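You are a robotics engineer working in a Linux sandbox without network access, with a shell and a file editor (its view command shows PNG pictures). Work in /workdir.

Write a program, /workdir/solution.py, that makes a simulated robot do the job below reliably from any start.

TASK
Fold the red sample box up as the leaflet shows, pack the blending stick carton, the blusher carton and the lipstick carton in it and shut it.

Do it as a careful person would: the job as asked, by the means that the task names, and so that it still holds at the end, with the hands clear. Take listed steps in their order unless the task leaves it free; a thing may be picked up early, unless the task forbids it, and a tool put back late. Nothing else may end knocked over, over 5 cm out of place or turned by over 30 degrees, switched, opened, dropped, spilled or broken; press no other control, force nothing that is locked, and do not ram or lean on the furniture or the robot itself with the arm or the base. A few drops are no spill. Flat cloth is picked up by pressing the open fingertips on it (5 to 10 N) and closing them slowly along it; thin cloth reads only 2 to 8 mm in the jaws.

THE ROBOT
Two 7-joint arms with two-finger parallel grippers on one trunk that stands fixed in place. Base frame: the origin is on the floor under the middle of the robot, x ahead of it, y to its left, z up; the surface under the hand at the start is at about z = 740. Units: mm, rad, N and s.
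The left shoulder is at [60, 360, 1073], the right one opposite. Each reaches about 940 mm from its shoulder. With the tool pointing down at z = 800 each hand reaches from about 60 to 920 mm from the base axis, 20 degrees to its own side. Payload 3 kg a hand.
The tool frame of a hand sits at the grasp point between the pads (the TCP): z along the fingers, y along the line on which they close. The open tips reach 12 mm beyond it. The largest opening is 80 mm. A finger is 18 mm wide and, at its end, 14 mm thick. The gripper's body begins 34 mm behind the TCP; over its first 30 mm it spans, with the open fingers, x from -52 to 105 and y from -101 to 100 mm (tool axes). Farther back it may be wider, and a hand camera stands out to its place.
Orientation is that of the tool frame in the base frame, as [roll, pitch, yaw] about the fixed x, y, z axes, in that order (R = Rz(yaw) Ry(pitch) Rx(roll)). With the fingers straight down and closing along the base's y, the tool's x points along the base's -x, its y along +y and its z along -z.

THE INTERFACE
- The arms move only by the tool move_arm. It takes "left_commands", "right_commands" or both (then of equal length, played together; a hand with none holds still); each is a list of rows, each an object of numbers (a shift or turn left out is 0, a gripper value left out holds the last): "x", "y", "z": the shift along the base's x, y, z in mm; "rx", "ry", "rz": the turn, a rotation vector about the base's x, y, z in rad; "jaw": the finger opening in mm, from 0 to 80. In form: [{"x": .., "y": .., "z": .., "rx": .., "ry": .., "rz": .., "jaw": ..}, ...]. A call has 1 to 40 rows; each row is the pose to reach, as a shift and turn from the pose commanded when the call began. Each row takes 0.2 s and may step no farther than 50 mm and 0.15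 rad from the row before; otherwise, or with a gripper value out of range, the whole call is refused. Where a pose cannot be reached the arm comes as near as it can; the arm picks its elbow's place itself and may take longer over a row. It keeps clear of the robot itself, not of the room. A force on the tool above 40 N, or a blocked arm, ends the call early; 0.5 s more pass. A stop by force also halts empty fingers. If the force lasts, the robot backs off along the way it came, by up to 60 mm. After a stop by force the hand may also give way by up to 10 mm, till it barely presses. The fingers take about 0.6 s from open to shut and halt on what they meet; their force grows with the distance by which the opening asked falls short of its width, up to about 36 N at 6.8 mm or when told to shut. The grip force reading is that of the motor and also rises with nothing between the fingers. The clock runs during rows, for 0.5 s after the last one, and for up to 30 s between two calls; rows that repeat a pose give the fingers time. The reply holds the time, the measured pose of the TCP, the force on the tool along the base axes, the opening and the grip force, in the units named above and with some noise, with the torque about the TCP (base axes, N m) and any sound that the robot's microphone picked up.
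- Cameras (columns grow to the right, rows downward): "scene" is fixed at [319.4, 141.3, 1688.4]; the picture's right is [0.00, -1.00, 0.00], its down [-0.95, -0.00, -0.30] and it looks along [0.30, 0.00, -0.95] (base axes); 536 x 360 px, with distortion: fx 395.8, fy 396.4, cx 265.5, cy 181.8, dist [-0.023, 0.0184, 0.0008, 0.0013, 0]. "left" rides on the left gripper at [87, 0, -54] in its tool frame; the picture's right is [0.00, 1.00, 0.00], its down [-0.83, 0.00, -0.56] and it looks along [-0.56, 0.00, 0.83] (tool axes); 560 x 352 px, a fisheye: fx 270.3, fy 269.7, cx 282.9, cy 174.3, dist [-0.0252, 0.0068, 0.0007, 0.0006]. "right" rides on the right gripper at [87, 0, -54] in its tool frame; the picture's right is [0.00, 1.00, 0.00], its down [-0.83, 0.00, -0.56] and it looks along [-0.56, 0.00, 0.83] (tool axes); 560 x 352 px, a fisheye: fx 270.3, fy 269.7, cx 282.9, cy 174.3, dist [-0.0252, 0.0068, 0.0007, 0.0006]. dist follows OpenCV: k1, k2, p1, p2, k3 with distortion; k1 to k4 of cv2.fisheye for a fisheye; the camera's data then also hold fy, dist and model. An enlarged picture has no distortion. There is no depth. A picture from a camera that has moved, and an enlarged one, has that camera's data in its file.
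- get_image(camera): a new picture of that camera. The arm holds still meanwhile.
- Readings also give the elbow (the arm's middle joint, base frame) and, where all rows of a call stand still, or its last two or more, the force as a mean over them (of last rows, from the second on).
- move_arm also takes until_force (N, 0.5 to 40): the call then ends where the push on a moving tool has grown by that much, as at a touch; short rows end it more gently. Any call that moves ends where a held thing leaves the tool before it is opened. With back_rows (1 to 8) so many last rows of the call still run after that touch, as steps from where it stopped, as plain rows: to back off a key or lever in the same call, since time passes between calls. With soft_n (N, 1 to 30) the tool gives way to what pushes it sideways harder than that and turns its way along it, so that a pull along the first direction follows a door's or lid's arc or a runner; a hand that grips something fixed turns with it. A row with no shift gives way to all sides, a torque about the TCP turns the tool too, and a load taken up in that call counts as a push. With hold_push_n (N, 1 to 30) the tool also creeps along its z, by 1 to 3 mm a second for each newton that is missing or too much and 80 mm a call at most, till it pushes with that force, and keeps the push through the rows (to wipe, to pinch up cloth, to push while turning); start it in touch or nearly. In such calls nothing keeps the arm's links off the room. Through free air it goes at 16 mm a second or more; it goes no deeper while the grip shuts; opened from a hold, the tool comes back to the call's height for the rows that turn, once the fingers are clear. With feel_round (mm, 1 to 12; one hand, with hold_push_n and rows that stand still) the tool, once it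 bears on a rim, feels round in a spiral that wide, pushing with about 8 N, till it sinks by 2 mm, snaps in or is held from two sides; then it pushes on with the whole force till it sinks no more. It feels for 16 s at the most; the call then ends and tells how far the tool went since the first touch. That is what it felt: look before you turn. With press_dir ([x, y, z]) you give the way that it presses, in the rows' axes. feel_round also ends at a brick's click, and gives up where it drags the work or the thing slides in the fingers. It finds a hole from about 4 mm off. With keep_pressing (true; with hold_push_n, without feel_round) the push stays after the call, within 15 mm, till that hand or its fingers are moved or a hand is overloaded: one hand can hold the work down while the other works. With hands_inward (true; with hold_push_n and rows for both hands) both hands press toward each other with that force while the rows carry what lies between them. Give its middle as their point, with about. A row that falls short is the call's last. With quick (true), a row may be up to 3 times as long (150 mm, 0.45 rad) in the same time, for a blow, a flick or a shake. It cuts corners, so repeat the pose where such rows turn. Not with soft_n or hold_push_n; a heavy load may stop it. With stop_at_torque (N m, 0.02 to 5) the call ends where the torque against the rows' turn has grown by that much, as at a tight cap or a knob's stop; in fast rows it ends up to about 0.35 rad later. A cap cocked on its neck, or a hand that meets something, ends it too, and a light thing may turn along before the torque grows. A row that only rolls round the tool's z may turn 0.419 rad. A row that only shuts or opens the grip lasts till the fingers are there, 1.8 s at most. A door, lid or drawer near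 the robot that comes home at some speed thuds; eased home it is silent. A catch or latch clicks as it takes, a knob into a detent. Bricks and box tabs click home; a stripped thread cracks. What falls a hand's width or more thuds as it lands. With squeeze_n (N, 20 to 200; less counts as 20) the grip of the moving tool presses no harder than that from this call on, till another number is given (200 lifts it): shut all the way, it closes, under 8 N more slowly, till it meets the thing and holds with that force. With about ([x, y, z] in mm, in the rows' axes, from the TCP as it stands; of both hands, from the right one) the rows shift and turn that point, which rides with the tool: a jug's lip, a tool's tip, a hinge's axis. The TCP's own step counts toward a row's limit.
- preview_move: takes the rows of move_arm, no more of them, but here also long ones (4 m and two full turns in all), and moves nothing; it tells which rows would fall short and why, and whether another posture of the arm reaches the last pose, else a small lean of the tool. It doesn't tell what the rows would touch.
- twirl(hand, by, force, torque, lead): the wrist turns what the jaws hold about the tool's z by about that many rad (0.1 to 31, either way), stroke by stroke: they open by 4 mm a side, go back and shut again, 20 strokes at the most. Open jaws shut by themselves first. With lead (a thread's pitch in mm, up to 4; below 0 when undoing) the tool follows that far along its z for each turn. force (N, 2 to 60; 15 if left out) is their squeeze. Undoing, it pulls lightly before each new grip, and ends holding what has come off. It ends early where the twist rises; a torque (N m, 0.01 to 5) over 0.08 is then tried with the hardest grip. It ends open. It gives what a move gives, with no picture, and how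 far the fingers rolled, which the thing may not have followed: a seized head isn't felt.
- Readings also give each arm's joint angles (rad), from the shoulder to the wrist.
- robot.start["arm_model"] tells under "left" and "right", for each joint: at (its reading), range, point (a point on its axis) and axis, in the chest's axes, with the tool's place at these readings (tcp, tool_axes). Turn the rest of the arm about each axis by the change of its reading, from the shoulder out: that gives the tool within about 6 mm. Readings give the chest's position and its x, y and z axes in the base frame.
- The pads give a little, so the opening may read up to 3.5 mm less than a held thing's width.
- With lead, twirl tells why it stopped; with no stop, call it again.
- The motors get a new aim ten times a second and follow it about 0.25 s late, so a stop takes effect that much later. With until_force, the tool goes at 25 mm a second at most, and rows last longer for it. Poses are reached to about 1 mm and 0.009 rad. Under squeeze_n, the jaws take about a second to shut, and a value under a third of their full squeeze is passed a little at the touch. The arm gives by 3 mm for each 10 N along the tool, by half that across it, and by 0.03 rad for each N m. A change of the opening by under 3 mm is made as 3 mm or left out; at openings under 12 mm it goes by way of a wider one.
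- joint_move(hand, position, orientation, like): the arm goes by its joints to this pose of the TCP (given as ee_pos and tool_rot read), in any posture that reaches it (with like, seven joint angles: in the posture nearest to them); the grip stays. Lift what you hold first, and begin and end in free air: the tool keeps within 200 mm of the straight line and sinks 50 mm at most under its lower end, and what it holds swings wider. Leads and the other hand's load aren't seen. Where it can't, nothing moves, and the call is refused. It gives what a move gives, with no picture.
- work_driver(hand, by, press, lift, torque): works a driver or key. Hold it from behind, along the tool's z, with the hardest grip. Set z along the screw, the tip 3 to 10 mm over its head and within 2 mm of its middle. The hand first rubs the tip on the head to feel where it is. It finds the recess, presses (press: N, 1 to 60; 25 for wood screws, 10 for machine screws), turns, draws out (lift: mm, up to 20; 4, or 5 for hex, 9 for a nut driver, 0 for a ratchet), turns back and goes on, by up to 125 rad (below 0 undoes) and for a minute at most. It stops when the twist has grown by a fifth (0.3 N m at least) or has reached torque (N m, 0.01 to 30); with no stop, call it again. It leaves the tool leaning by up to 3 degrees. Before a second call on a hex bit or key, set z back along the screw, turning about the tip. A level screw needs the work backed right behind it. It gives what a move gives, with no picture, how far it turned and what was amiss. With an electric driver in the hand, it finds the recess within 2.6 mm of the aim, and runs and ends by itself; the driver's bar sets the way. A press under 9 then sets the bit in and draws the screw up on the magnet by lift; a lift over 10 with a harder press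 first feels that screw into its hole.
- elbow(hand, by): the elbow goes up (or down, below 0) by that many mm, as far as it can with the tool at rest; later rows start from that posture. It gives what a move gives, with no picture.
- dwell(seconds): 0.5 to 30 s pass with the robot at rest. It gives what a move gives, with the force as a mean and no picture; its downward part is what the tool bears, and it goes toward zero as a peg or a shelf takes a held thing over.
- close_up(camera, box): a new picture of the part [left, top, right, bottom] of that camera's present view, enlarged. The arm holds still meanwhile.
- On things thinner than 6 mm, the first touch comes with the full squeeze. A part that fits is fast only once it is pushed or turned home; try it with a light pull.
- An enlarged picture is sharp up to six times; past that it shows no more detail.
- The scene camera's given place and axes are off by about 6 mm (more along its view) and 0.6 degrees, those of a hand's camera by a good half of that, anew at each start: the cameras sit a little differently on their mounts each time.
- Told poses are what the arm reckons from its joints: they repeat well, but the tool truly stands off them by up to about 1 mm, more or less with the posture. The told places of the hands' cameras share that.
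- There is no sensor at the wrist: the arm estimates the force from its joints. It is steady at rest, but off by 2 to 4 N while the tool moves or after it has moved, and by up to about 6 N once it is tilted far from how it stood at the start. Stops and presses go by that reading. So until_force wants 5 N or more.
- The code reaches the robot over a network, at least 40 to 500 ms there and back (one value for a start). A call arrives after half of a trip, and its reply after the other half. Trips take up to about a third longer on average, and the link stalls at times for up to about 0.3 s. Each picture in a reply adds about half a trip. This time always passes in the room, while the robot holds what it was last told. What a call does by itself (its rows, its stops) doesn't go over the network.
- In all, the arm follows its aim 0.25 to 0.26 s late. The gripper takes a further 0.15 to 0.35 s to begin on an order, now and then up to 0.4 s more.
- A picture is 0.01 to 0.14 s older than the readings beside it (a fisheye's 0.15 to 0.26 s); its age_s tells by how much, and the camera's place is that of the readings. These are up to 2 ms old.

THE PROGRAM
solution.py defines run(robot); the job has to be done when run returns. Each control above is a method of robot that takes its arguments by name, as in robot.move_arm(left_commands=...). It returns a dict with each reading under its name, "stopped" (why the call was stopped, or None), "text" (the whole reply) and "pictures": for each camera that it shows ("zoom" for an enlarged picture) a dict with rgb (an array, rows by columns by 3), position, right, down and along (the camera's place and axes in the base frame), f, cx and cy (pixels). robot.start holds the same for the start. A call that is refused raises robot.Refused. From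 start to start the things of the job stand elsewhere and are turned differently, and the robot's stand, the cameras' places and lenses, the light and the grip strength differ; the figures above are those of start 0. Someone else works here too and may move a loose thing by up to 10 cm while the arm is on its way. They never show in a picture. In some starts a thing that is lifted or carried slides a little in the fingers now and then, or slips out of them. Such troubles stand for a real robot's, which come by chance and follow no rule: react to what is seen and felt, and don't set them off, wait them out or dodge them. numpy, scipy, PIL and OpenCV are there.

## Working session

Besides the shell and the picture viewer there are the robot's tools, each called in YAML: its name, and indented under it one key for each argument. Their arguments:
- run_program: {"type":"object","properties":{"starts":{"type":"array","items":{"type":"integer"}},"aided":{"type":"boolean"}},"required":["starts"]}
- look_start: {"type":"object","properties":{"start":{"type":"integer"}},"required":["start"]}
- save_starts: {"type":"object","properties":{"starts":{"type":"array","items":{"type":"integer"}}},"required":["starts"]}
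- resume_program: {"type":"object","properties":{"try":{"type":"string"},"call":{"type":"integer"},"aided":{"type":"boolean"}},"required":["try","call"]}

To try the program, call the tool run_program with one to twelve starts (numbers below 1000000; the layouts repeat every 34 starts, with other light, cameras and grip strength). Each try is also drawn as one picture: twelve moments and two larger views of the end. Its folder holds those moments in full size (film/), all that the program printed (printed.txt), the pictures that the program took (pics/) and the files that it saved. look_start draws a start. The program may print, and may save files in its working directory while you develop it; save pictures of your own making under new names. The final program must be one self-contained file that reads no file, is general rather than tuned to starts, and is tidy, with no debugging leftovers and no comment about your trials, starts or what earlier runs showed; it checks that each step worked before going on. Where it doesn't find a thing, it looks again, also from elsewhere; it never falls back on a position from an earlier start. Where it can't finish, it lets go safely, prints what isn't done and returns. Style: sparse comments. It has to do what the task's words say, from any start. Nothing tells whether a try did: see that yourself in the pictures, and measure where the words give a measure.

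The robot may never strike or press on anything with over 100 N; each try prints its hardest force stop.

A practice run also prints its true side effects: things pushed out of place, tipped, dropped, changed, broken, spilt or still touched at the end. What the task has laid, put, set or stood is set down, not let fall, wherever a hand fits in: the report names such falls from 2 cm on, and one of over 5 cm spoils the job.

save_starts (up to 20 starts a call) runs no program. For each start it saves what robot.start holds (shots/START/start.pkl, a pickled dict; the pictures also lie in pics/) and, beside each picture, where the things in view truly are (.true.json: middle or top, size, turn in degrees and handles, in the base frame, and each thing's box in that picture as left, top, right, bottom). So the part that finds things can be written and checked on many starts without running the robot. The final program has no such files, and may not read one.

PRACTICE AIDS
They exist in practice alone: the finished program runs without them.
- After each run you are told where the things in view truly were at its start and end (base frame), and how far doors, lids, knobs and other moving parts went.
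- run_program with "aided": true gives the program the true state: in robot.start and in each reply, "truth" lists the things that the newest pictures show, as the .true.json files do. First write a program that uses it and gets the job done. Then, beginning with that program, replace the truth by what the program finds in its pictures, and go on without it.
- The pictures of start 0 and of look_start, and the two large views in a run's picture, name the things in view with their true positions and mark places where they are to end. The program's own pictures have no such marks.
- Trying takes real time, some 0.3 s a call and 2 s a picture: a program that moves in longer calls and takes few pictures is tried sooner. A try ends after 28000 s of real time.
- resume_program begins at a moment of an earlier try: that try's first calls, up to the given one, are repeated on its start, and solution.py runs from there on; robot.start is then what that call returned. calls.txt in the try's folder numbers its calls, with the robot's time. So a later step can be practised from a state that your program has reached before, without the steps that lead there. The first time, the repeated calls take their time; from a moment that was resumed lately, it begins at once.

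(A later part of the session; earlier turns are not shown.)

```bash
cd /workdir && cp -r src dev/src_067 && ls dev/extra.py 2>/dev/null; dev/build.sh final && cp solution.py dev/final_067.py && wc -l solution.py && python3 -m pyflakes solution.py 2>&1 | head; grep -nE "truth|open\(|pickle|print\(|imwrite|json" solution.py; cat src/b_view.py src/c_box.py src/d_table.py
```

```text
1468 solution.py
python3.13: No module named pyflakes
386:def footprint(box):
497:        known = distance_to(footprint(box) | area(*[corners(c) for c in cartons])) < 14
556:    swept = [footprint({**box, **dict(zip('xy', at - (Rz(yaw) @ TURN_POINT)[:2])), 'yaw': yaw}) for at, yaw in way]
1387:        taken = footprint(self.box) | area(*[corners(c) for n, c in self.cartons.items() if n != name])
1426:            zone = distance_to(footprint(self.box)) < 40
1463:        print(f'Not done: {", ".join(job.to_do)} ({why}).')
1468:            print(f'The hands could not be drawn clear ({again}).')
# ---------------------------------------------------------------- pictures

class View:
    """A hand camera's picture. Colours are log ratios, taken relative to the table's blue."""

    def __init__(self, camera, picture, blue=None, mount=np.zeros(6)):
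        self.camera, self.picture, self.mount = camera, picture, mount
        self.rgb = picture['rgb'].astype(np.float32)
        log = np.log(cv2.GaussianBlur(self.rgb, (0, 0), 0.8) + 8)
        colour = np.dstack([log[..., 0] - log[..., 1], log[..., 2] - log[..., 1], log[..., 1]])
        v, u = np.indices(self.rgb.shape[:2])
        u, v = (u - picture['cx']) / picture['f'], (v - picture['cy']) / picture['f']
        self.valid = np.float32((np.hypot(u, v) <= 1) & (v <= 0.27))
        self.blue = self.table_colour(colour) if blue is None else blue
        near = (abs(colour - self.blue) < (0.09, 0.07, 0.7)).all(-1) & (self.valid > 0)
        if near.sum() > 3000:
            self.blue = np.median(colour[near], axis=0)
        self.colour = colour - self.blue
        self.table = self.like((0, 0), (0.07, 0.06))
        self.red = np.clip((self.colour[..., 0] - 0.65) / 0.2, 0, 1)
        self.vote = (2 * self.red - 1) * self.valid
        self.redness = self.rgb[..., 0] - np.exp(self.blue[0] + 0.55) * self.rgb[..., 1]

    def table_colour(self, colour):
        x, y = np.mgrid[480:800:6, -450:450:6]
        spots = np.dstack([x, y, np.full(x.shape, TABLE)])
        seen = self.at(colour, spots)[self.at(self.valid, spots) > 0.9]
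        seen = seen[seen[:, 1] - seen[:, 0] > np.percentile(seen[:, 1] - seen[:, 0], 92) - 0.12]
        return np.median(seen, axis=0)

    def like(self, hue, spread):
        off = (self.colour[..., :2] - np.float32(hue)) / np.float32(spread)
        return np.exp(-0.5 * (off ** 2).sum(-1) ** 2)

    def place(self, mount=None):
        """The camera's position and axes, set right by the error of its mount."""
        mount = self.mount if mount is None else mount
        axes = V(self.picture['right'], self.picture['down'], self.picture['along']).T
        return self.picture['position'] + axes @ mount[:3], axes @ Rx(mount[3]) @ Ry(mount[4]) @ Rz(mount[5])

    def project(self, points, mount=None):
        position, axes = self.place(mount)
        x, y, z = np.moveaxis((points - position) @ axes, -1, 0)
        pic, k = self.picture, self.picture['dist']
        r = np.maximum(np.hypot(x, y), 1e-9)
        t = np.arctan2(r, z)
        scale = t * (1 + k[0] * t ** 2 + k[1] * t ** 4 + k[2] * t ** 6 + k[3] * t ** 8) / r
        return np.stack([pic['f'] * x * scale + pic['cx'], pic['fy'] * y * scale + pic['cy']], -1)

    def at(self, image, points):
        return sample(image, self.project(points))


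def sample(image, pixels):
    grid = np.clip(np.atleast_2d(pixels), -10, 5000).astype(np.float32)
    grid = grid if grid.ndim == 3 else grid[:, None]
    out = cv2.remap(image.astype(np.float32, copy=False), grid, None, cv2.INTER_LINEAR)
    return out.reshape(pixels.shape[:-1] + image.shape[2:])


# ---------------------------------------------------------------- the box

def both_sides(name, parent, hinge, axis, outline):
    return {name + end: (parent + end if parent == 'side' else parent, (s * hinge[0], hinge[1]),
                         (axis[0], s * axis[1]), [(s * x, y) for x, y in outline[::s]])
            for s, end in ((1, '+'), (-1, '-'))}


def across(*half):
    return list(half) + [(-x, y) for x, y in half[::-1]]


# name: parent, a point of the crease, its axis, the outline (anticlockwise) in the flat blank
PANELS = {
    'base': (None, None, None, across((91.5, -56.5), (91.5, 56.5))),
    **both_sides('side', 'base', (91.5, 0), (0, -1), [(91.5, -53.2), (134.7, -53.2), (134.7, 53.2), (91.5, 53.2)]),
    **both_sides('front ear', 'side', (0, -53.2), (-1, 0),
                 [(95.3, -53.2), (95.3, -108.6), (122.6, -108.6), (132.8, -88), (132.8, -53.2)]),
    **both_sides('back ear', 'side', (0, 53.2), (1, 0),
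                 [(95.3, 53.2), (132.8, 53.2), (132.8, 83), (122.4, 103.6), (95.3, 103.6)]),
    'front wall': ('base', (0, -56.5), (-1, 0), across((91.5, -99.5), (91.5, -56.5))),
    'wall top': ('front wall', (0, -99.5), (-1, 0), across((88.5, -106.2), (88.5, -99.5))),
    'inner wall': ('wall top', (0, -106.2), (-1, 0),
                   across((32, -146.7), (35, -149.6), (66, -149.6), (69, -146.7), (86, -146.7), (88.7, -106.2))),
    'back wall': ('base', (0, 56.5), (1, 0), across((91.5, 56.5), (91.5, 99.7))),
    'lid': ('back wall', (0, 99.7), (1, 0), across((86.8, 99.7), (86.8, 202.9))),
    'flap': ('lid', (0, 202.9), (1, 0), across((82, 202.9), (71, 237.5))),
    **both_sides('wing', 'lid', (86.8, 0), (0, -1),
                 [(86.8, 105), (100, 111), (108, 120), (122, 144), (122, 182.5), (86.8, 196.2)]),
}
NAMES = list(PANELS)
HULLS = [V(*p[3])[ConvexHull(p[3]).vertices] for p in PANELS.values()]


def rim_points(spacing=4.0):
    """Points along the panels' edges: panel, place, outward direction, and whether it is a crease."""
    rows = []
    for i, (name, (_, _, _, outline)) in enumerate(PANELS.items()):
        creases = [(V(*p[1]), V(*p[2])) for n, p in PANELS.items() if p[0] and name in (n, p[0])]
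        for a, b in zip(V(*outline), np.roll(outline, -1, axis=0)):
            out = unit(V(b[1] - a[1], a[0] - b[0]))
            crease = any(abs(out @ axis) < 0.01 and abs(out @ (a - at)) < 1 for at, axis in creases)
            n = max(1, int(np.linalg.norm(b - a) / spacing))
            rows += [(i, *(a + (b - a) * (j + 0.5) / n), CARD / 2, *out, 0, crease) for j in range(n)]
    rows = V(*rows)
    return rows[:, 0].astype(int), rows[:, 1:4], rows[:, 4:7], rows[:, 7] > 0


RIM_PANEL, RIM_PLACE, RIM_OUT, RIM_CREASE = rim_points()


def panel_frames(box):
    """Each panel's turn and shift from the flat blank; box holds x, y, yaw and the creases' angles."""
    frames = {}
    for name, (parent, hinge, axis, _) in PANELS.items():
        if parent is None:
            frames[name] = Rz(box['yaw']), V(box['x'], box['y'], TABLE)
            continue
        R, t = frames[parent]
        fold = Rx(axis[0] * box[name]) if axis[0] else Ry(axis[1] * box[name])
        hinge = V(*hinge, CARD / 2)
        frames[name] = R @ fold, t + R @ (hinge - fold @ hinge)
    return V(*[f[0] for f in frames.values()]), V(*[f[1] for f in frames.values()])


def placed(frames, panel, points):
    return np.einsum('nij,nj->ni', frames[0][panel], points) + frames[1][panel]


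def behind_card(frames, eye, points):
    """For each point, where its ray meets the card (1 is the point itself, inf is nowhere)."""
    nearest = np.full(len(points), np.inf)
    for R, t, corners in zip(*frames, HULLS):
        start, ray = (eye - t) @ R, (points - eye) @ R
        share = (CARD / 2 - start[2]) / np.where(abs(ray[:, 2]) < 1e-9, 1e-9, ray[:, 2])
        hit = start[:2] + ray[:, :2] * share[:, None]
        out = (np.roll(corners, -1, axis=0) - corners)[:, ::-1] * (1, -1)
        inside = (hit @ out.T <= (corners * out).sum(1)).all(1) & (share > 0)
        nearest = np.where(inside, np.minimum(nearest, share), nearest)
    return nearest


def visible_rim(view, box):
    """The edges that this view can show: those against the background and cut ones that face it."""
    frames = panel_frames(box)
    eye = view.place()[0]
    R = frames[0][RIM_PANEL]
    sight = unit(np.einsum('nji,nj->ni', R, eye - placed(frames, RIM_PANEL, RIM_PLACE)))
    along = np.cross((0, 0, 1), RIM_OUT)
    aside = unit(np.cross(along, sight)) * np.sign(sight[:, 2:] + 1e-9)
    facing = (sight * RIM_OUT).sum(1) > 0.25
    local = RIM_PLACE + CARD / 2 * np.where(RIM_CREASE[:, None], aside, np.sign(sight[:, 2:]) * V(0, 0, 1))
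    point = placed(frames, RIM_PANEL, local)
    bare = np.isinf(behind_card(frames, eye, placed(frames, RIM_PANEL, local + 4.5 * aside)))
    local[bare & facing & ~RIM_CREASE, 2] = CARD / 2
    free = behind_card(frames, eye, point) > 1 - 4 / np.linalg.norm(point - eye, axis=1)
    pixel = view.project(placed(frames, RIM_PANEL, local))
    tangent = unit(view.project(placed(frames, RIM_PANEL, local + along)) - pixel)
    normal = tangent[:, ::-1] * (1, -1)
    normal *= np.sign(((view.project(placed(frames, RIM_PANEL, local + aside)) - pixel) * normal).sum(1))[:, None]
    keep = free & (bare | facing & ~RIM_CREASE) & (sample(view.valid, pixel) > 0.99)
    return RIM_PANEL[keep], local[keep], pixel[keep], normal[keep], bare[keep]


def match_rim(view, box, reach):
    """Looks along each edge's normal, up to reach pixels, for the step from red to not red."""
    panel, local, pixel, normal, bare = visible_rim(view, box)
    steps = np.arange(-reach - 1.5, reach + 1.6, 0.5)
    if not len(panel):
        return panel, local, pixel, normal
    line = pixel[:, None] + normal[:, None] * steps[:, None]
    redness, red = sample(view.redness, line), sample(view.red, line)
    drop = redness[:, 1:-5] - redness[:, 5:-1]
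    step = (drop[:, 1:-1] >= drop[:, :-2]) & (drop[:, 1:-1] > drop[:, 2:]) & (drop[:, 1:-1] > 9)
    inner, outer = red[:, :-8], red[:, 8:]
    step &= (inner > 0.7) & np.where(bare[:, None], outer < 0.4, np.minimum(outer, red[:, 6:-2]) < 0.9)
    best = np.argmax(step * drop[:, 1:-1] / (1 + (steps[4:-4] / reach) ** 2), axis=1)
    rows = np.arange(len(best))
    a, b, c = (drop[rows, best + i] for i in range(3))
    offset = steps[4:-4][best] + 0.25 * (a - c) / np.minimum(a - 2 * b + c, -1e-6)
    found = step[rows, best]
    return panel[found], local[found], (pixel + normal * offset[:, None])[found], normal[found]


def fit_box(views, box, spread, reaches=(10, 6, 4, 3, 2.5), calibrate=False):
    """Fits the values named in spread, and if asked the cameras' mounts, to the edges in the views."""
    keys = list(spread)
    cameras = sorted({v.camera for v in views}) if calibrate else []
    prior = V(*[box[k] for k in keys], *np.zeros(6 * len(cameras)))
    sigma = V(*spread.values(), *[3, 3, 3, 0.4, 0.4, 0.4] * len(cameras))
    values = prior.copy()

    def state(values):
        mounts = dict(zip(cameras, values[len(keys):].reshape(-1, 6)))
        return {**box, **dict(zip(keys, values))}, mounts

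    for reach in reaches:
        matches = [match_rim(v, state(values)[0], reach) for v in views]

        def misses(values):
            now, mounts = state(values)
            frames = panel_frames(now)
            return np.concatenate([((v.project(placed(frames, p, at), mounts.get(v.camera)) - seen) * n).sum(1)
                                   for v, (p, at, seen, n) in zip(views, matches)])

        miss = misses(values)
        J = V(*[(misses(values + 0.01 * e) - miss) / 0.01 for e in np.eye(len(values))]).T
        change = np.zeros(len(values))
        for scale in (reach, reach / 2, reach / 3, reach / 4):
            weight = 0.25 / (1 + ((miss + J @ change) / scale) ** 2) ** 2
            change = np.linalg.solve(J.T @ (J * weight[:, None]) + np.diag(sigma ** -2),
                                     (prior - values) / sigma ** 2 - J.T @ (weight * miss))
        values += change
        for v in views:
            v.mount = state(values)[1].get(v.camera, v.mount)
    return state(values)[0]


def cover(view, box):
    """How many more red than other pixels the box would cover in this view."""
    pixels = np.clip(view.project(placed(panel_frames(box), RIM_PANEL, RIM_PLACE)), -2000, 2000)
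    mask = np.zeros(view.valid.shape, np.uint8)
    for i in range(len(NAMES)):
        cv2.fillPoly(mask, [np.int32(pixels[RIM_PANEL == i] * 8)], 1, shift=3)
    return float(view.vote[mask > 0].sum())


def edge_support(view, box):
    """For each edge point in view, from 0 to 1, whether the picture has an edge there."""
    _, _, pixel, normal, bare = visible_rim(view, box)
    if not len(pixel):
        return np.zeros(0), bare
    inner, outer = pixel - 1.5 * normal, pixel + 1.5 * normal
    drop = sample(view.redness, inner) - sample(view.redness, outer)
    return np.clip(drop / 15, 0, 1) * (sample(view.colour[..., 0], inner) - sample(view.colour[..., 0], outer) > 0.1), bare


def climb(score, state, steps, rounds=4):
    """Pattern search for the best score, with steps that halve each round."""
    best = score(state)
    for i in range(rounds):
        for _ in range(12):
            tries = [{**state, k: state[k] + s * d / 2 ** i} for k, d in steps.items() for s in (1, -1)]
            scores = [score(t) for t in tries]
            if max(scores) <= best:
                break
            best, state = max(scores), tries[int(np.argmax(scores))]
    return state, best


def agreement(views, box):
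    return sum(cover(v, box) + 8 * (edge_support(v, box)[0] - 0.35).sum() for v in views)


def shift_box(views, box, steps=(12, 12, 4)):
    return climb(lambda state: sum(cover(v, state) for v in views), box, dict(zip(('x', 'y', 'yaw'), steps)))[0]


def find_box(views, box, scan=(), calibrate=False):
    """Follows the box from a guess; scan names the creases just worked on. Also gives the share of edges seen."""
    def best(states):
        return max(states, key=lambda state: agreement(views, state))

    place = {'x': 20, 'y': 20, 'yaw': 8}
    far = shift_box(views, box, (48, 48, 16))
    if np.hypot(far['x'] - box['x'], far['y'] - box['y']) > 25 or abs(far['yaw'] - box['yaw']) > 8:
        box = best([box, far])
    for _ in range(2):
        if len(scan) > 1:
            box = best({**box, **{name: box[name] + change for name, change in zip(scan, changes)}}
                       for changes in itertools.product(range(-24, 25, 4), repeat=len(scan)))
        for name in scan:
            box = best({**box, name: angle} for angle in range(-40 if 'ear' in name else 0, 116, 2))
        box = fit_box(views, shift_box(views, box), place, (8, 4))
    creases = {n: 6 if n in scan else 2 for n in NAMES[1:] if box[n] or n in scan}
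    box = fit_box(views, box, {**place, **creases}, calibrate=calibrate)
    support = np.concatenate([s[bare] for s, bare in (edge_support(v, box) for v in views)])
    return box, support.mean() if len(support) > 40 else 0.0


# ---------------------------------------------------------------- the table and the cartons

CARTONS = {'blending stick': (75, 34, 21), 'blusher': (50, 50, 18), 'lipstick': (78, 23, 23)}
SHOULDER = {'right': V(60, -360), 'left': V(60, 360)}
WORK_YAW = {'right': 90, 'left': -90}
TURN_POINT = V(0, 20, 0)
CELL = 3.0
GRID = np.moveaxis(np.mgrid[240:1080:CELL, -620:720:CELL], 0, -1)


def from_above(views, layer, height=0.0):
    """Each view's layer as it falls on a level plane, and how much of it is seen."""
    spots = np.dstack([GRID, np.full(GRID.shape[:2], TABLE + height)])
    return (V(*[v.at(layer(v) * v.valid, spots) for v in views]), V(*[v.at(v.valid, spots) for v in views]))


def mean_from_above(views, layer, height=0.0):
    values, seen = from_above(views, layer, height)
    return values.sum(0) / (seen.sum(0) + 0.2)


def area(*outlines):
    mask = np.zeros(GRID.shape[:2], np.uint8)
    for points in outlines:
        cv2.fillConvexPoly(mask, cv2.convexHull(np.int32(np.round((points[:, 1::-1] - GRID[0, 0, ::-1]) / CELL))), 1)
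    return mask > 0


def distance_to(mask):
    return ndimage.distance_transform_edt(~mask) * CELL


def panels_above(box, height):
    """The outline of each panel's part that is higher than that."""
    points = placed(panel_frames(box), RIM_PANEL, RIM_PLACE)
    parts = [points[(RIM_PANEL == i) & (points[:, 2] > TABLE + height)] for i in range(len(NAMES))]
    return [part for part in parts if len(part)]


def footprint(box):
    return area(*panels_above(box, -np.inf))


def find_blank(views):
    labels, count = ndimage.label(mean_from_above(views, lambda v: v.red) > 0.5)
    if not count:
        return None
    cells = GRID[labels == 1 + np.argmax(np.bincount(labels.ravel())[1:])]
    middle = cells.mean(0)
    long_way = np.linalg.eigh(np.cov(cells.T))[1][:, 1]
    found = []
    for yaw in np.degrees(np.arctan2(long_way[1], long_way[0])) + V(-90, 90):
        x, y = middle - (Rz(yaw) @ V(0, 35, 0))[:2]
        flat = {**dict.fromkeys(NAMES[1:], 0.0), 'x': x, 'y': y, 'yaw': yaw}
        found.append(shift_box(views, flat, (12, 12, 6)))
    box, quality = find_box(views, max(found, key=lambda box: sum(cover(v, box) for v in views)), calibrate=True)
    return box if quality > 0.7 else None


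def looks_like(view, name):
    if name == 'blusher':
        return view.like((0.52, -0.03), (0.17, 0.08))
    dark = np.clip((-0.45 - view.colour[..., 2]) / 0.3, 0, 1)
    if name == 'blending stick':
        return view.like((0.2, -0.08), (0.09, 0.055)) * (1 - dark)
    return np.maximum(dark * view.like((0.22, -0.12), (0.25, 0.25)), view.like((0.3, -0.24), (0.1, 0.09)) * 0.4)


def corners(carton):
    unit_box = V(*[(x, y, z) for x in (-0.5, 0.5) for y in (-0.5, 0.5) for z in (0, 1)])
    return V(carton['x'], carton['y'], TABLE + carton['z']) + (unit_box * carton['size']) @ Rz(carton['yaw']).T


def grip_turns(carton):
    return (0, 90) if carton['size'][0] == carton['size'][1] else (0,)


def finger_marks(carton):
    """Where the fingers pass on either side of a carton, in its own axes."""
    return V(*[(x, s * (carton['size'][1] / 2 + y)) for x in (-9, 0, 9) for s in (-1, 1) for y in range(2, 27, 3)])


def spot_carton(views, name, within, z):
    """The place within that area where something of the carton's colour and size stands free at height z."""
    size = CARTONS[name]
    like = mean_from_above(views, lambda v: looks_like(v, name) * (1 - v.table), z + size[2] * 0.7).astype(np.float32)
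    ground = mean_from_above(views, lambda v: np.maximum(v.table, v.red), z + size[2] * 0.7).astype(np.float32)
    offsets = np.moveaxis(np.mgrid[-66:67:CELL, -66:67:CELL], 0, -1)
    best = (0.15, None)
    for yaw in range(0, 180, 10):
        outside = (abs(offsets @ Rz(yaw)[:2, :2]) - V(*size[:2]) / 2).max(-1)
        body, ring = np.float32(outside < 0), np.float32((outside > 6) & (outside < 18))
        score = cv2.filter2D(like, -1, body / body.sum()) * cv2.filter2D(ground, -1, ring / ring.sum()) * within
        if score.max() > best[0]:
            x, y = GRID[np.unravel_index(score.argmax(), score.shape)]
            best = (score.max(), {'name': name, 'x': x, 'y': y, 'z': z, 'yaw': yaw, 'size': size})
    return best[1]


def silhouette(view, *bodies):
    mask = np.zeros(view.valid.shape, np.uint8)
    for points in bodies:
        cv2.fillConvexPoly(mask, cv2.convexHull(np.int32(np.clip(view.project(points), -2000, 2000) * 16)), 1, shift=4)
    return mask > 0


def fit_carton(views, carton, box):
    """Fits the carton's outline where the box cannot hide it; also tells how well it then fits the pictures."""
    votes, open_to_view = [], []
    for v in views:
        floor = v.like((-0.15, -0.27), (0.2, 0.15))
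        ground = np.maximum(np.maximum(v.table, np.clip(v.red * 2 - 1, 0, 1)), floor)
        like = looks_like(v, carton['name'])
        open_to_view.append(v.valid * ~silhouette(v, *panels_above(box, carton['z'] + carton['size'][2])))
        votes.append(np.clip(like + 0.5 * (1 - ground) - ground * (1 - like), -1, 1) * open_to_view[-1])

    def total(layers, state):
        return sum(layer[silhouette(v, corners(state))].sum() for v, layer in zip(views, layers))

    carton, best = climb(lambda state: total(votes, state), carton, {'x': 6, 'y': 6, 'yaw': 8}, 5)
    return carton, best / max(1, total(open_to_view, carton), 0.5 * total([v.valid for v in views], carton))


def find_carton(views, name, box, within):
    """Searches the table and, once the box has walls, its floor and their tops."""
    spots = [spot_carton(views, name, within, 0.0)]
    if panels_above(box, 40):
        tray = distance_to(area(V(*PANELS['base'][3]) @ Rz(box['yaw'])[:2, :2].T + (box['x'], box['y']))) < 10
        spots += [spot_carton(views, name, tray, z) for z in (CARD, 45.0)]
    carton, quality = max((fit_carton(views, c, box) for c in spots if c), key=lambda fit: fit[1], default=(None, 0))
    return carton if quality > 0.3 else None


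class Table:
    """What the survey shows of the table top: its near and right edges and what stands on it."""

    def __init__(self, views):
        self.bare = from_above(views, lambda v: v.table)[0].max(0) > 0.5
        sure = ndimage.binary_opening(mean_from_above(views, lambda v: v.table) > 0.4, iterations=4)
        labels, _ = ndimage.label(sure)
        sizes = np.bincount(labels.ravel())
        top = sure & (sizes[labels] > 0.15 * sizes[1:].max())
        x, y = GRID[..., 0], GRID[..., 1]
        rows = top.any(0) & (abs(y[0] - 50) < 300)
        self.near = np.percentile(np.where(top, x, np.inf).min(0)[rows], 30) - CELL / 2
        columns = top.any(1) & (x[:, 0] < self.near + 400)
        self.right = np.percentile(np.where(top, y, np.inf).min(1)[columns], 30) - CELL / 2
        self.top = (x > self.near) & (y > self.right)

    def mark_obstacles(self, box, cartons):
        known = distance_to(footprint(box) | area(*[corners(c) for c in cartons])) < 14
        rim = distance_to(~self.top) < 12
        self.obstacles = ndimage.binary_opening(~self.bare & ~known & ~rim)
        self.room = distance_to(self.obstacles) - distance_to(~self.obstacles)

    def hand_room(self, spots, yaw):
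        """The room that an upright hand has there. Its body is higher than the foot of what it may meet."""
        body = V(*[(x, y) for x in (-27, 27) for y in (-102, -60, 60, 102)], (-104, -15), (-104, 15), (53, 0))
        fingers = V(*[(x, y) for x in (-10, 10) for y in (-50, 50)])
        return np.minimum(least(self.room, spots, body, yaw) + 20, least(self.room, spots, fingers, yaw))

    def station(self):
        """Where the box is best folded: in both arms' reach, with room for the hands."""
        x = self.near + 95
        choices = [y for y in range(-140, -30, 5) if y - 160 > self.right] or [self.right + 160]

        def merit(y):
            cramped = max(0, 467 - np.linalg.norm((x, y) - SHOULDER['right']))
            return min(self.room[work_area(x, y)].min(), 20) - 0.1 * abs(y + 65) - cramped

        return x, max(choices, key=merit)

    def parking(self, carton, hand, keep_clear, taken):
        """The best free place and hand's yaw for a carton: outside keep_clear, with finger room from taken."""
        spots = GRID[::3, ::3].reshape(-1, 2)
        long, wide, _ = V(*carton['size']) / 2
        outline = V(*[(x, y) for x in (-long, 0, long) for y in (-wide, 0, wide)])
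        fingers = np.vstack([outline, V(*[(x, y) for x in (-10, 10) for y in (-wide - 28, wide + 28)])])
        free = np.minimum(distance_to(keep_clear), 0.6 * distance_to(~self.top))
        apart = distance_to(taken | self.obstacles)
        reach = 790 - np.linalg.norm(spots - SHOULDER[hand], axis=1)
        travel = np.linalg.norm(spots - (carton['x'], carton['y']), axis=1)
        best = (-np.inf,)
        for yaw in (0, WORK_YAW[hand]):
            margin = np.min([least(free, spots, outline, yaw), least(apart, spots, fingers, yaw) - 6,
                             self.hand_room(spots, yaw), reach], axis=0)
            score = np.where(margin > 3, np.minimum(margin, 22) - 0.03 * travel, -np.inf)
            if score.max() > best[0]:
                best = (score.max(), *spots[score.argmax()], yaw)
        return best[1:]


def least(field, spots, outline, yaw):
    """The least value of a map under an outline, for the outline set at each of the spots."""
    cells = (np.reshape(spots, (-1, 1, 2)) + outline @ Rz(yaw)[:2, :2].T - GRID[0, 0]) / CELL
    return ndimage.map_coordinates(field, np.moveaxis(cells, -1, 0), order=1, mode='nearest').min(1)


def work_area(x, y):
    """Where the blank, the fingers and the leaning hands' cameras come near the table."""
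    parts = ((-155, 155, -130, 205), (-170, 170, 10, 55), (-105, 105, -165, 255), (-45, 45, -290, 0), (-55, 65, 0, 385))
    return area(*[V((a, c), (a, d), (b, c), (b, d)) + (x, y) for a, b, c, d in parts])


def swept_area(box, x, y):
    """What the blank passes over when it is slid to the station and turned there."""
    start, end = V(box['x'], box['y']) + (Rz(box['yaw']) @ TURN_POINT)[:2], V(x, y) + TURN_POINT[:2]
    way = [(start + (end - start) * t, box['yaw']) for t in np.linspace(0, 1, 8)]
    way += [(end, yaw) for yaw in np.linspace(wrap(box['yaw']), 0, 24)]
    swept = [footprint({**box, **dict(zip('xy', at - (Rz(yaw) @ TURN_POINT)[:2])), 'yaw': yaw}) for at, yaw in way]
    return distance_to(np.any(swept, axis=0)) < 22
```

run_program:
  starts: [3458,3450,3454,3465,3467,3443,3436,3441,3446,3452,3459,3462]
  aided: false

```text
start 3458: the program ran to its end; ended at 1379 s after 717 calls; force stops 0; side effects: none; picture: runs/068_start3458/film.png
truly, at the start (base frame, mm): red sample box middle [552.0, -77.0, 741.0], turned 139.0 degrees; blending stick carton middle [397.0, 124.0, 750.0], turned -147.0 degrees; red sample box inside top [551.0, -78.0, 743.0], turned 139.0 degrees; blusher carton middle [628.0, -266.0, 749.0], turned 110.0 degrees; lipstick carton middle [657.0, -391.0, 751.0], turned -64.0 degrees; red sample box right front ear middle [520.0, 58.0, 741.0], turned to -0.0 degrees (shut 90.0, open 0.0); red sample box left lid wing middle [528.0, -260.0, 741.0], turned to 0.0 degrees (shut 90.0, open 0.0); red sample box lid flap middle [407.0, -242.0, 741.0], turned to 0.0 degrees (shut 90.0, open 0.0); red sample box right side middle [467.0, -2.0, 741.0], turned to 0.0 degrees (shut 90.0, open 0.0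); red sample box inner wall middle [636.0, 19.0, 741.0], turned to 0.0 degrees (shut 90.0, open 0.0); red sample box wall top middle [620.0, 1.0, 741.0], turned to -0.0 degrees (shut 90.0, open 0.0); red sample box front wall middle [604.0, -18.0, 741.0], turned to -0.0 degrees (shut 90.0, open 0.0); gold applicator head middle [507.0, 294.0, 762.0], turned -78.0 degrees; gold applicator head middle [588.0, 297.0, 762.0], turned -96.0 degrees; red sample box lid middle [452.0, -191.0, 741.0], turned to -0.0 degrees (shut 90.0, open 0.0); red sample box left back ear middle [586.0, -210.0, 741.0], turned to 0.0 degrees (shut 90.0, open 0.0)
truly, at the end (base frame, mm): red sample box inside top [428.0, -68.0, 743.0], turned -3.0 degrees; red sample box wall top middle [425.0, -123.0, 785.0], turned to 81.8 degrees (shut 90.0, open 0.0); red sample box front wall middle [425.0, -126.0, 763.0], turned to 89.4 degrees (shut 90.0, open 0.0); red sample box lid flap middle [425.0, -115.0, 766.0], turned to 85.8 degrees (shut 90.0, open 0.0); red sample box inner wall middle [425.0, -119.0, 764.0], turned to 97.1 degrees (shut 90.0, open 0.0); red sample box lid middle [428.0, -62.0, 784.0], turned to 93.7 degrees (shut 90.0, open 0.0); red sample box left lid wing middle [343.0, -60.0, 768.0], turned to 98.4 degrees (shut 90.0, open 0.0); red sample box right side middle [519.0, -75.0, 763.0], turned to 89.5 degrees (shut 90.0, open 0.0); red sample box left side middle [336.0, -64.0, 763.0], turned to 89.5 degrees (shut 90.0, open 0.0); red sample box back wall middle [431.0, -12.0, 763.0], turned to 87.1 degrees (shut 90.0, open 0.0); gold applicator head middle [507.0, 294.0, 762.0], turned -78.0 degrees; gold applicator head middle [588.0, 297.0, 762.0], turned -96.0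 degrees; gold applicator head middle [505.0, 358.0, 762.0], turned -91.0 degrees; gold applicator head middle [592.0, 359.0, 762.0], turned -100.0 degrees; red cap middle [465.0, 453.0, 752.0], turned 0.0 degrees; red cap middle [519.0, 452.0, 752.0], turned 0.0 degrees
truly, parts that move: red sample box right front ear turns from 90 (shut) to 0 (open) degrees: -0 at the start, -27.9 to 156.9 on the way, 89.5 at the end; red sample box left lid wing turns from 90 (shut) to 0 (open) degrees: 0 at the start, 0 to 165.5 on the way, 98.4 at the end; red sample box lid flap turns from 90 (shut) to 0 (open) degrees: 0 at the start, 0 to 109.9 on the way, 85.8 at the end; red sample box right side turns from 90 (shut) to 0 (open) degrees: 0 at the start, 0 to 146 on the way, 89.5 at the end; red sample box inner wall turns from 90 (shut) to 0 (open) degrees: 0 at the start, 0 to 107.2 on the way, 97.1 at the end; red sample box wall top turns from 90 (shut) to 0 (open) degrees: -0 at the start, -0 to 98.3 on the way, 81.8 at the end; red sample box front wall turns from 90 (shut) to 0 (open) degrees: -0 at the start, -0 to 91.3 on the way, 89.4 at the end; red sample box lid turns from 90 (shut) to 0 (open) degrees: -0 at the start, -3.3 to 93.7 on the way, 93.7 at the end

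start 3450: the program ran to its end; ended at 1199 s after 711 calls; force stops 0; side effects: none; picture: runs/068_start3450/film.png
truly, at the start (base frame, mm): red sample box middle [532.0, -33.0, 741.0], turned -62.0 degrees; blending stick carton middle [488.0, 232.0, 750.0], turned 156.0 degrees; red sample box inside top [533.0, -32.0, 743.0], turned -62.0 degrees; blusher carton middle [541.0, -341.0, 749.0], turned -108.0 degrees; lipstick carton middle [613.0, -233.0, 751.0], turned 166.0 degrees; red sample box left lid wing middle [620.0, 129.0, 741.0], turned to 0.0 degrees (shut 90.0, open 0.0); red sample box left back ear middle [548.0, 103.0, 741.0], turned to 0.0 degrees (shut 90.0, open 0.0); red sample box lid middle [666.0, 37.0, 741.0], turned to -0.0 degrees (shut 90.0, open 0.0); red sample box back wall middle [601.0, 3.0, 741.0], turned to -0.0 degrees (shut 90.0, open 0.0); red sample box lid flap middle [727.0, 69.0, 741.0], turned to 0.0 degrees (shut 90.0, open 0.0); red sample box left side middle [479.0, 67.0, 741.0], turned to 0.0 degrees (shut 90.0, open 0.0); gold applicator head middle [588.0, 347.0, 762.0], turned -96.0 degrees; gold applicator head middle [507.0, 344.0, 762.0], turned -78.0 degrees; red sample box right lid wing middle [716.0, -52.0, 741.0], turned to 0.0 degrees (shut 90.0, open 0.0); red sample box right front ear middle [513.0, -170.0, 741.0], turned to -0.0 degrees (shut 90.0, open 0.0); red sample box left front ear middle [408.0, 30.0, 741.0], turned to -0.0 degrees (shut 90.0, open 0.0)
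truly, at the end (base frame, mm): red sample box inside top [430.0, -79.0, 743.0], turned -3.0 degrees; red sample box wall top middle [427.0, -134.0, 785.0], turned to 79.9 degrees (shut 90.0, open 0.0); red sample box front wall middle [427.0, -138.0, 763.0], turned to 89.4 degrees (shut 90.0, open 0.0); red sample box lid flap middle [427.0, -126.0, 766.0], turned to 85.8 degrees (shut 90.0, open 0.0); red sample box inner wall middle [427.0, -131.0, 765.0], turned to 99.0 degrees (shut 90.0, open 0.0); red sample box lid middle [430.0, -74.0, 784.0], turned to 93.7 degrees (shut 90.0, open 0.0); red sample box left lid wing middle [345.0, -71.0, 768.0], turned to 96.2 degrees (shut 90.0, open 0.0); red sample box left side middle [338.0, -76.0, 763.0], turned to 89.4 degrees (shut 90.0, open 0.0); red sample box right side middle [521.0, -86.0, 763.0], turned to 89.4 degrees (shut 90.0, open 0.0); red sample box back wall middle [433.0, -23.0, 763.0], turned to 87.1 degrees (shut 90.0, open 0.0); gold applicator head middle [507.0, 344.0, 762.0], turned -78.0 degrees; gold applicator head middle [588.0, 347.0, 762.0], turned -96.0 degrees; gold applicator head middle [505.0, 408.0, 762.0], turned -91.0 degrees; gold applicator head middle [592.0, 409.0, 762.0], turned -100.0 degrees; red cap middle [465.0, 504.0, 752.0], turned 0.0 degrees
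truly, parts that move: red sample box left lid wing turns from 90 (shut) to 0 (open) degrees: 0 at the start, 0 to 162 on the way, 96.2 at the end; red sample box left back ear turns from 90 (shut) to 0 (open) degrees: 0 at the start, -27.9 to 157.4 on the way, 89.3 at the end; red sample box lid turns from 90 (shut) to 0 (open) degrees: -0 at the start, -3.1 to 93.7 on the way, 93.7 at the end; red sample box back wall turns from 90 (shut) to 0 (open) degrees: -0 at the start, -0.5 to 90.6 on the way, 87.1 at the end; red sample box lid flap turns from 90 (shut) to 0 (open) degrees: 0 at the start, 0 to 110.2 on the way, 85.8 at the end; red sample box left side turns from 90 (shut) to 0 (open) degrees: 0 at the start, -0.4 to 146.4 on the way, 89.4 at the end; red sample box right lid wing turns from 90 (shut) to 0 (open) degrees: 0 at the start, 0 to 158.8 on the way, 94.1 at the end; red sample box right front ear turns from 90 (shut) to 0 (open) degrees: -0 at the start, -24.5 to 158.3 on the way, 89.5 at the end

start 3454: the program ran to its end; ended at 1205 s after 699 calls; force stops 0; side effects: none; picture: runs/068_start3454/film.png
truly, at the start (base frame, mm): red sample box middle [598.0, -60.0, 741.0], turned -78.0 degrees; blending stick carton middle [652.0, 233.0, 750.0], turned 21.0 degrees; red sample box inside top [600.0, -60.0, 743.0], turned -78.0 degrees; blusher carton middle [592.0, -286.0, 749.0], turned -71.0 degrees; lipstick carton middle [685.0, -331.0, 751.0], turned -150.0 degrees; gold applicator head middle [557.0, 294.0, 762.0], turned -78.0 degrees; gold applicator head middle [638.0, 297.0, 762.0], turned -96.0 degrees; red sample box left back ear middle [651.0, 66.0, 741.0], turned to 0.0 degrees (shut 90.0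, open 0.0); red sample box left side middle [575.0, 51.0, 741.0], turned to 0.0 degrees (shut 90.0, open 0.0); red sample box right front ear middle [543.0, -187.0, 741.0], turned to -0.0 degrees (shut 90.0, open 0.0); red sample box right side middle [621.0, -171.0, 741.0], turned to 0.0 degrees (shut 90.0, open 0.0); red sample box left lid wing middle [728.0, 72.0, 741.0], turned to 0.0 degrees (shut 90.0, open 0.0); red sample box left front ear middle [496.0, 34.0, 741.0], turned to -0.0 degrees (shut 90.0, open 0.0); gold applicator head middle [555.0, 358.0, 762.0], turned -91.0 degrees; gold applicator head middle [642.0, 359.0, 762.0], turned -100.0 degrees; red sample box right back ear middle [697.0, -155.0, 741.0], turned to 0.0 degrees (shut 90.0, open 0.0)
truly, at the end (base frame, mm): red sample box middle [477.0, -133.0, 741.0], turned -5.0 degrees; red sample box inside top [477.0, -131.0, 743.0], turned -5.0 degrees; red sample box wall top middle [473.0, -186.0, 785.0], turned to 81.3 degrees (shut 90.0, open 0.0); red sample box front wall middle [472.0, -189.0, 763.0], turned to 89.4 degrees (shut 90.0, open 0.0); red sample box inner wall middle [473.0, -182.0, 764.0], turned to 97.6 degrees (shut 90.0, open 0.0); red sample box lid flap middle [473.0, -178.0, 765.0], turned to 85.7 degrees (shut 90.0, open 0.0); red sample box lid middle [477.0, -126.0, 784.0], turned to 93.9 degrees (shut 90.0, open 0.0); red sample box left side middle [385.0, -125.0, 763.0], turned to 89.5 degrees (shut 90.0, open 0.0); red sample box right side middle [568.0, -140.0, 763.0], turned to 89.4 degrees (shut 90.0, open 0.0); red sample box back wall middle [481.0, -75.0, 763.0], turned to 87.2 degrees (shut 90.0, open 0.0); gold applicator head middle [557.0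, 294.0, 762.0], turned -78.0 degrees; gold applicator head middle [638.0, 297.0, 762.0], turned -96.0 degrees; gold applicator head middle [555.0, 358.0, 762.0], turned -91.0 degrees; gold applicator head middle [642.0, 359.0, 762.0], turned -100.0 degrees; red cap middle [515.0, 454.0, 752.0], turned 0.0 degrees
truly, parts that move: red sample box left back ear turns from 90 (shut) to 0 (open) degrees: 0 at the start, -30.2 to 158.3 on the way, 89.3 at the end; red sample box left side turns from 90 (shut) to 0 (open) degrees: 0 at the start, -0.5 to 147.1 on the way, 89.5 at the end; red sample box right front ear turns from 90 (shut) to 0 (open) degrees: -0 at the start, -25.6 to 156.4 on the way, 89.5 at the end; red sample box right side turns from 90 (shut) to 0 (open) degrees: 0 at the start, 0 to 145.2 on the way, 89.4 at the end; red sample box left lid wing turns from 90 (shut) to 0 (open) degrees: 0 at the start, 0 to 162.3 on the way, 96.5 at the end; red sample box left front ear turns from 90 (shut) to 0 (open) degrees: -0 at the start, -30.3 to 158.7 on the way, 89.5 at the end; red sample box right back ear turns from 90 (shut) to 0 (open) degrees: 0 at the start, -25.6 to 156.1 on the way, 89.3 at the end; red sample box front wall turns from 90 (shut) to 0 (open) degrees: -0 at the start, -0.1 to 90.8 on the way, 89.4 at the end

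start 3465: the program ran to its end; ended at 1412 s after 735 calls; force stops 0; side effects: none; picture: runs/068_start3465/film.png
truly, at the start (base frame, mm): red sample box middle [619.0, 35.0, 741.0], turned 118.0 degrees; blending stick carton middle [421.0, 292.0, 750.0], turned -84.0 degrees; red sample box inside top [618.0, 34.0, 743.0], turned 118.0 degrees; blusher carton middle [467.0, -284.0, 749.0], turned 7.0 degrees; lipstick carton middle [644.0, -215.0, 751.0], turned -168.0 degrees; red sample box left lid wing middle [532.0, -127.0, 741.0], turned to 0.0 degrees (shut 90.0, open 0.0); red sample box left back ear middle [604.0, -101.0, 741.0], turned to 0.0 degrees (shut 90.0, open 0.0); red sample box lid flap middle [425.0, -68.0, 741.0], turned to 0.0 degrees (shut 90.0, open 0.0); red sample box lid middle [486.0, -36.0, 741.0], turned to -0.0 degrees (shut 90.0, open 0.0); red sample box right front ear middle [637.0, 173.0, 741.0], turned to -0.0 degrees (shut 90.0, open 0.0); red sample box back wall middle [550.0, -2.0, 741.0], turned to -0.0 degrees (shut 90.0, open 0.0); red sample box right side middle [566.0, 135.0, 741.0], turned to 0.0 degrees (shut 90.0, open 0.0); red sample box left side middle [673.0, -65.0, 741.0], turned to 0.0 degrees (shut 90.0, open 0.0); gold applicator head middle [588.0, 397.0, 762.0], turned -96.0 degrees; red sample box wall top middle [711.0, 84.0, 741.0], turned to -0.0 degrees (shut 90.0, open 0.0); red sample box front wall middle [689.0, 72.0, 741.0], turned to -0.0 degrees (shut 90.0, open 0.0)
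truly, at the end (base frame, mm): red sample box middle [432.0, -71.0, 741.0], turned -2.0 degrees; red sample box inside top [432.0, -70.0, 743.0], turned -2.0 degrees; red sample box wall top middle [430.0, -125.0, 785.0], turned to 79.9 degrees (shut 90.0, open 0.0); red sample box lid flap middle [430.0, -117.0, 767.0], turned to 86.5 degrees (shut 90.0, open 0.0); red sample box front wall middle [430.0, -128.0, 763.0], turned to 89.4 degrees (shut 90.0, open 0.0); red sample box inner wall middle [430.0, -121.0, 765.0], turned to 99.0 degrees (shut 90.0, open 0.0); red sample box lid middle [432.0, -64.0, 785.0], turned to 92.9 degrees (shut 90.0, open 0.0); red sample box left side middle [340.0, -68.0, 763.0], turned to 89.4 degrees (shut 90.0, open 0.0); red sample box right side middle [524.0, -75.0, 763.0], turned to 89.4 degrees (shut 90.0, open 0.0); red sample box back wall middle [434.0, -14.0, 763.0], turned to 87.0 degrees (shut 90.0, open 0.0); gold applicator head middle [507.0, 394.0, 762.0], turned -78.0 degrees; gold applicator head middle [588.0, 397.0, 762.0], turned -96.0 degrees; gold applicator head middle [505.0, 458.0, 762.0], turned -91.0 degrees; gold applicator head middle [592.0, 459.0, 762.0], turned -100.0 degrees
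truly, parts that move: red sample box left lid wing turns from 90 (shut) to 0 (open) degrees: 0 at the start, -0.2 to 162.6 on the way, 96.7 at the end; red sample box left back ear turns from 90 (shut) to 0 (open) degrees: 0 at the start, -45.4 to 155.6 on the way, 89.3 at the end; red sample box lid flap turns from 90 (shut) to 0 (open) degrees: 0 at the start, 0 to 107.8 on the way, 86.5 at the end; red sample box lid turns from 90 (shut) to 0 (open) degrees: -0 at the start, -3.2 to 92.9 on the way, 92.9 at the end; red sample box right front ear turns from 90 (shut) to 0 (open) degrees: -0 at the start, -25.2 to 155.9 on the way, 89.5 at the end; red sample box back wall turns from 90 (shut) to 0 (open) degrees: -0 at the start, -0.6 to 90.6 on the way, 87 at the end; red sample box right side turns from 90 (shut) to 0 (open) degrees: 0 at the start, 0 to 145 on the way, 89.4 at the end; red sample box left side turns from 90 (shut) to 0 (open) degrees: 0 at the start, -0.6 to 150.8 on the way, 89.4 at the end

start 3467: the program ran to its end; ended at 1200 s after 709 calls; force stops 1, the hardest at 40 N; side effects: none; picture: runs/068_start3467/film.png
truly, at the start (base frame, mm): red sample box middle [502.0, -24.0, 741.0], turned -67.0 degrees; blending stick carton middle [408.0, 162.0, 750.0], turned 93.0 degrees; red sample box inside top [504.0, -24.0, 743.0], turned -67.0 degrees; blusher carton middle [483.0, -261.0, 749.0], turned 132.0 degrees; lipstick carton middle [601.0, -210.0, 751.0], turned 44.0 degrees; red sample box right front ear middle [472.0, -159.0, 741.0], turned to -0.0 degrees (shut 90.0, open 0.0); red sample box right side middle [546.0, -129.0, 741.0], turned to 0.0 degrees (shut 90.0, open 0.0); red sample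 box left lid wing middle [605.0, 129.0, 741.0], turned to 0.0 degrees (shut 90.0, open 0.0); red sample box left back ear middle [531.0, 110.0, 741.0], turned to 0.0 degrees (shut 90.0, open 0.0); red sample box right back ear middle [617.0, -99.0, 741.0], turned to 0.0 degrees (shut 90.0, open 0.0); red sample box wall top middle [407.0, -64.0, 741.0], turned to -0.0 degrees (shut 90.0, open 0.0); red sample box front wall middle [430.0, -54.0, 741.0], turned to -0.0 degrees (shut 90.0, open 0.0); red sample box inner wall middle [385.0, -73.0, 741.0], turned to 0.0 degrees (shut 90.0, open 0.0); red sample box left side middle [459.0, 80.0, 741.0], turned to 0.0 degrees (shut 90.0, open 0.0); gold applicator head middle [507.0, 394.0, 762.0], turned -78.0 degrees; gold applicator head middle [588.0, 397.0, 762.0], turned -96.0 degrees
truly, at the end (base frame, mm): red sample box middle [431.0, -69.0, 741.0], turned -2.0 degrees; red sample box inside top [431.0, -67.0, 743.0], turned -2.0 degrees; red sample box wall top middle [429.0, -122.0, 785.0], turned to 79.4 degrees (shut 90.0, open 0.0); red sample box front wall middle [429.0, -126.0, 763.0], turned to 89.4 degrees (shut 90.0, open 0.0); red sample box inner wall middle [429.0, -119.0, 765.0], turned to 99.5 degrees (shut 90.0, open 0.0); red sample box lid flap middle [429.0, -114.0, 765.0], turned to 85.4 degrees (shut 90.0, open 0.0); red sample box lid middle [431.0, -62.0, 783.0], turned to 94.1 degrees (shut 90.0, open 0.0); red sample box left side middle [339.0, -66.0, 763.0], turned to 89.5 degrees (shut 90.0, open 0.0); red sample box right side middle [523.0, -72.0, 763.0], turned to 89.5 degrees (shut 90.0, open 0.0); red sample box back wall middle [433.0, -11.0, 763.0], turned to 87.1 degrees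 (shut 90.0, open 0.0); gold applicator head middle [507.0, 394.0, 762.0], turned -78.0 degrees; gold applicator head middle [588.0, 397.0, 762.0], turned -96.0 degrees; gold applicator head middle [505.0, 458.0, 762.0], turned -91.0 degrees; gold applicator head middle [592.0, 459.0, 762.0], turned -100.0 degrees
truly, parts that move: red sample box right front ear turns from 90 (shut) to 0 (open) degrees: -0 at the start, -22.1 to 156.4 on the way, 89.5 at the end; red sample box right side turns from 90 (shut) to 0 (open) degrees: 0 at the start, 0 to 143.9 on the way, 89.5 at the end; red sample box left lid wing turns from 90 (shut) to 0 (open) degrees: 0 at the start, 0 to 161.8 on the way, 96 at the end; red sample box left back ear turns from 90 (shut) to 0 (open) degrees: 0 at the start, -25.8 to 157.3 on the way, 89.3 at the end; red sample box right back ear turns from 90 (shut) to 0 (open) degrees: 0 at the start, -22.1 to 156.9 on the way, 89.3 at the end; red sample box wall top turns from 90 (shut) to 0 (open) degrees: -0 at the start, -0 to 98.1 on the way, 79.4 at the end; red sample box front wall turns from 90 (shut) to 0 (open) degrees: -0 at the start, -0.1 to 91 on the way, 89.4 at the end; red sample box inner wall turns from 90 (shut) to 0 (open) degrees: 0 at the start, 0 to 108.5 on the way, 99.5 at the end

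start 3443: the program ran to its end; ended at 1899 s after 984 calls; force stops 1, the hardest at 40 N; side effects: none; picture: runs/068_start3443/film.png
truly, at the start (base frame, mm): red sample box middle [590.0, -2.0, 741.0], turned 111.0 degrees; blending stick carton middle [518.0, 234.0, 750.0], turned -41.0 degrees; red sample box inside top [588.0, -3.0, 743.0], turned 111.0 degrees; blusher carton middle [420.0, -310.0, 749.0], turned -70.0 degrees; lipstick carton middle [579.0, -214.0, 751.0], turned 150.0 degrees; red sample box right side middle [549.0, 103.0, 741.0], turned to 0.0 degrees (shut 90.0, open 0.0); red sample box right back ear middle [476.0, 75.0, 741.0], turned to 0.0 degrees (shut 90.0, open 0.0); red sample box left lid wing middle [483.0, -153.0, 741.0], turned to 0.0 degrees (shut 90.0, open 0.0); red sample box left back ear middle [558.0, -135.0, 741.0], turned to 0.0 degrees (shut 90.0, open 0.0); red sample box right front ear middle [624.0, 132.0, 741.0], turned to -0.0 degrees (shut 90.0, open 0.0); red sample box right lid wing middle [409.0, 38.0, 741.0], turned to 0.0 degrees (shut 90.0, open 0.0); red sample box back wall middle [517.0, -30.0, 741.0], turned to -0.0 degrees (shut 90.0, open 0.0); red sample box left side middle [631.0, -108.0, 741.0], turned to 0.0 degrees (shut 90.0, open 0.0); red sample box lid middle [449.0, -57.0, 741.0], turned to -0.0 degrees (shut 90.0, open 0.0); red sample box front wall middle [663.0, 26.0, 741.0], turned to -0.0 degrees (shut 90.0, open 0.0); red sample box lid flap middle [385.0, -82.0, 741.0], turned to 0.0 degrees (shut 90.0, open 0.0)
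truly, at the end (base frame, mm): red sample box middle [416.0, -76.0, 741.0], turned -4.0 degrees; red sample box inside top [417.0, -74.0, 743.0], turned -4.0 degrees; red sample box wall top middle [412.0, -129.0, 785.0], turned to 80.8 degrees (shut 90.0, open 0.0); red sample box front wall middle [412.0, -133.0, 763.0], turned to 89.4 degrees (shut 90.0, open 0.0); red sample box inner wall middle [413.0, -125.0, 764.0], turned to 98.2 degrees (shut 90.0, open 0.0); red sample box lid flap middle [413.0, -121.0, 765.0], turned to 85.6 degrees (shut 90.0, open 0.0); red sample box lid middle [417.0, -69.0, 783.0], turned to 93.9 degrees (shut 90.0, open 0.0); red sample box right side middle [508.0, -83.0, 763.0], turned to 89.4 degrees (shut 90.0, open 0.0); red sample box left side middle [325.0, -69.0, 763.0], turned to 89.5 degrees (shut 90.0, open 0.0); red sample box back wall middle [421.0, -18.0, 763.0], turned to 87.2 degrees (shut 90.0, open 0.0); gold applicator head middle [507.0, 394.0, 762.0], turned -78.0 degrees; gold applicator head middle [588.0, 397.0, 762.0], turned -96.0 degrees; gold applicator head middle [505.0, 458.0, 762.0], turned -91.0 degrees; gold applicator head middle [592.0, 459.0, 762.0], turned -100.0 degrees
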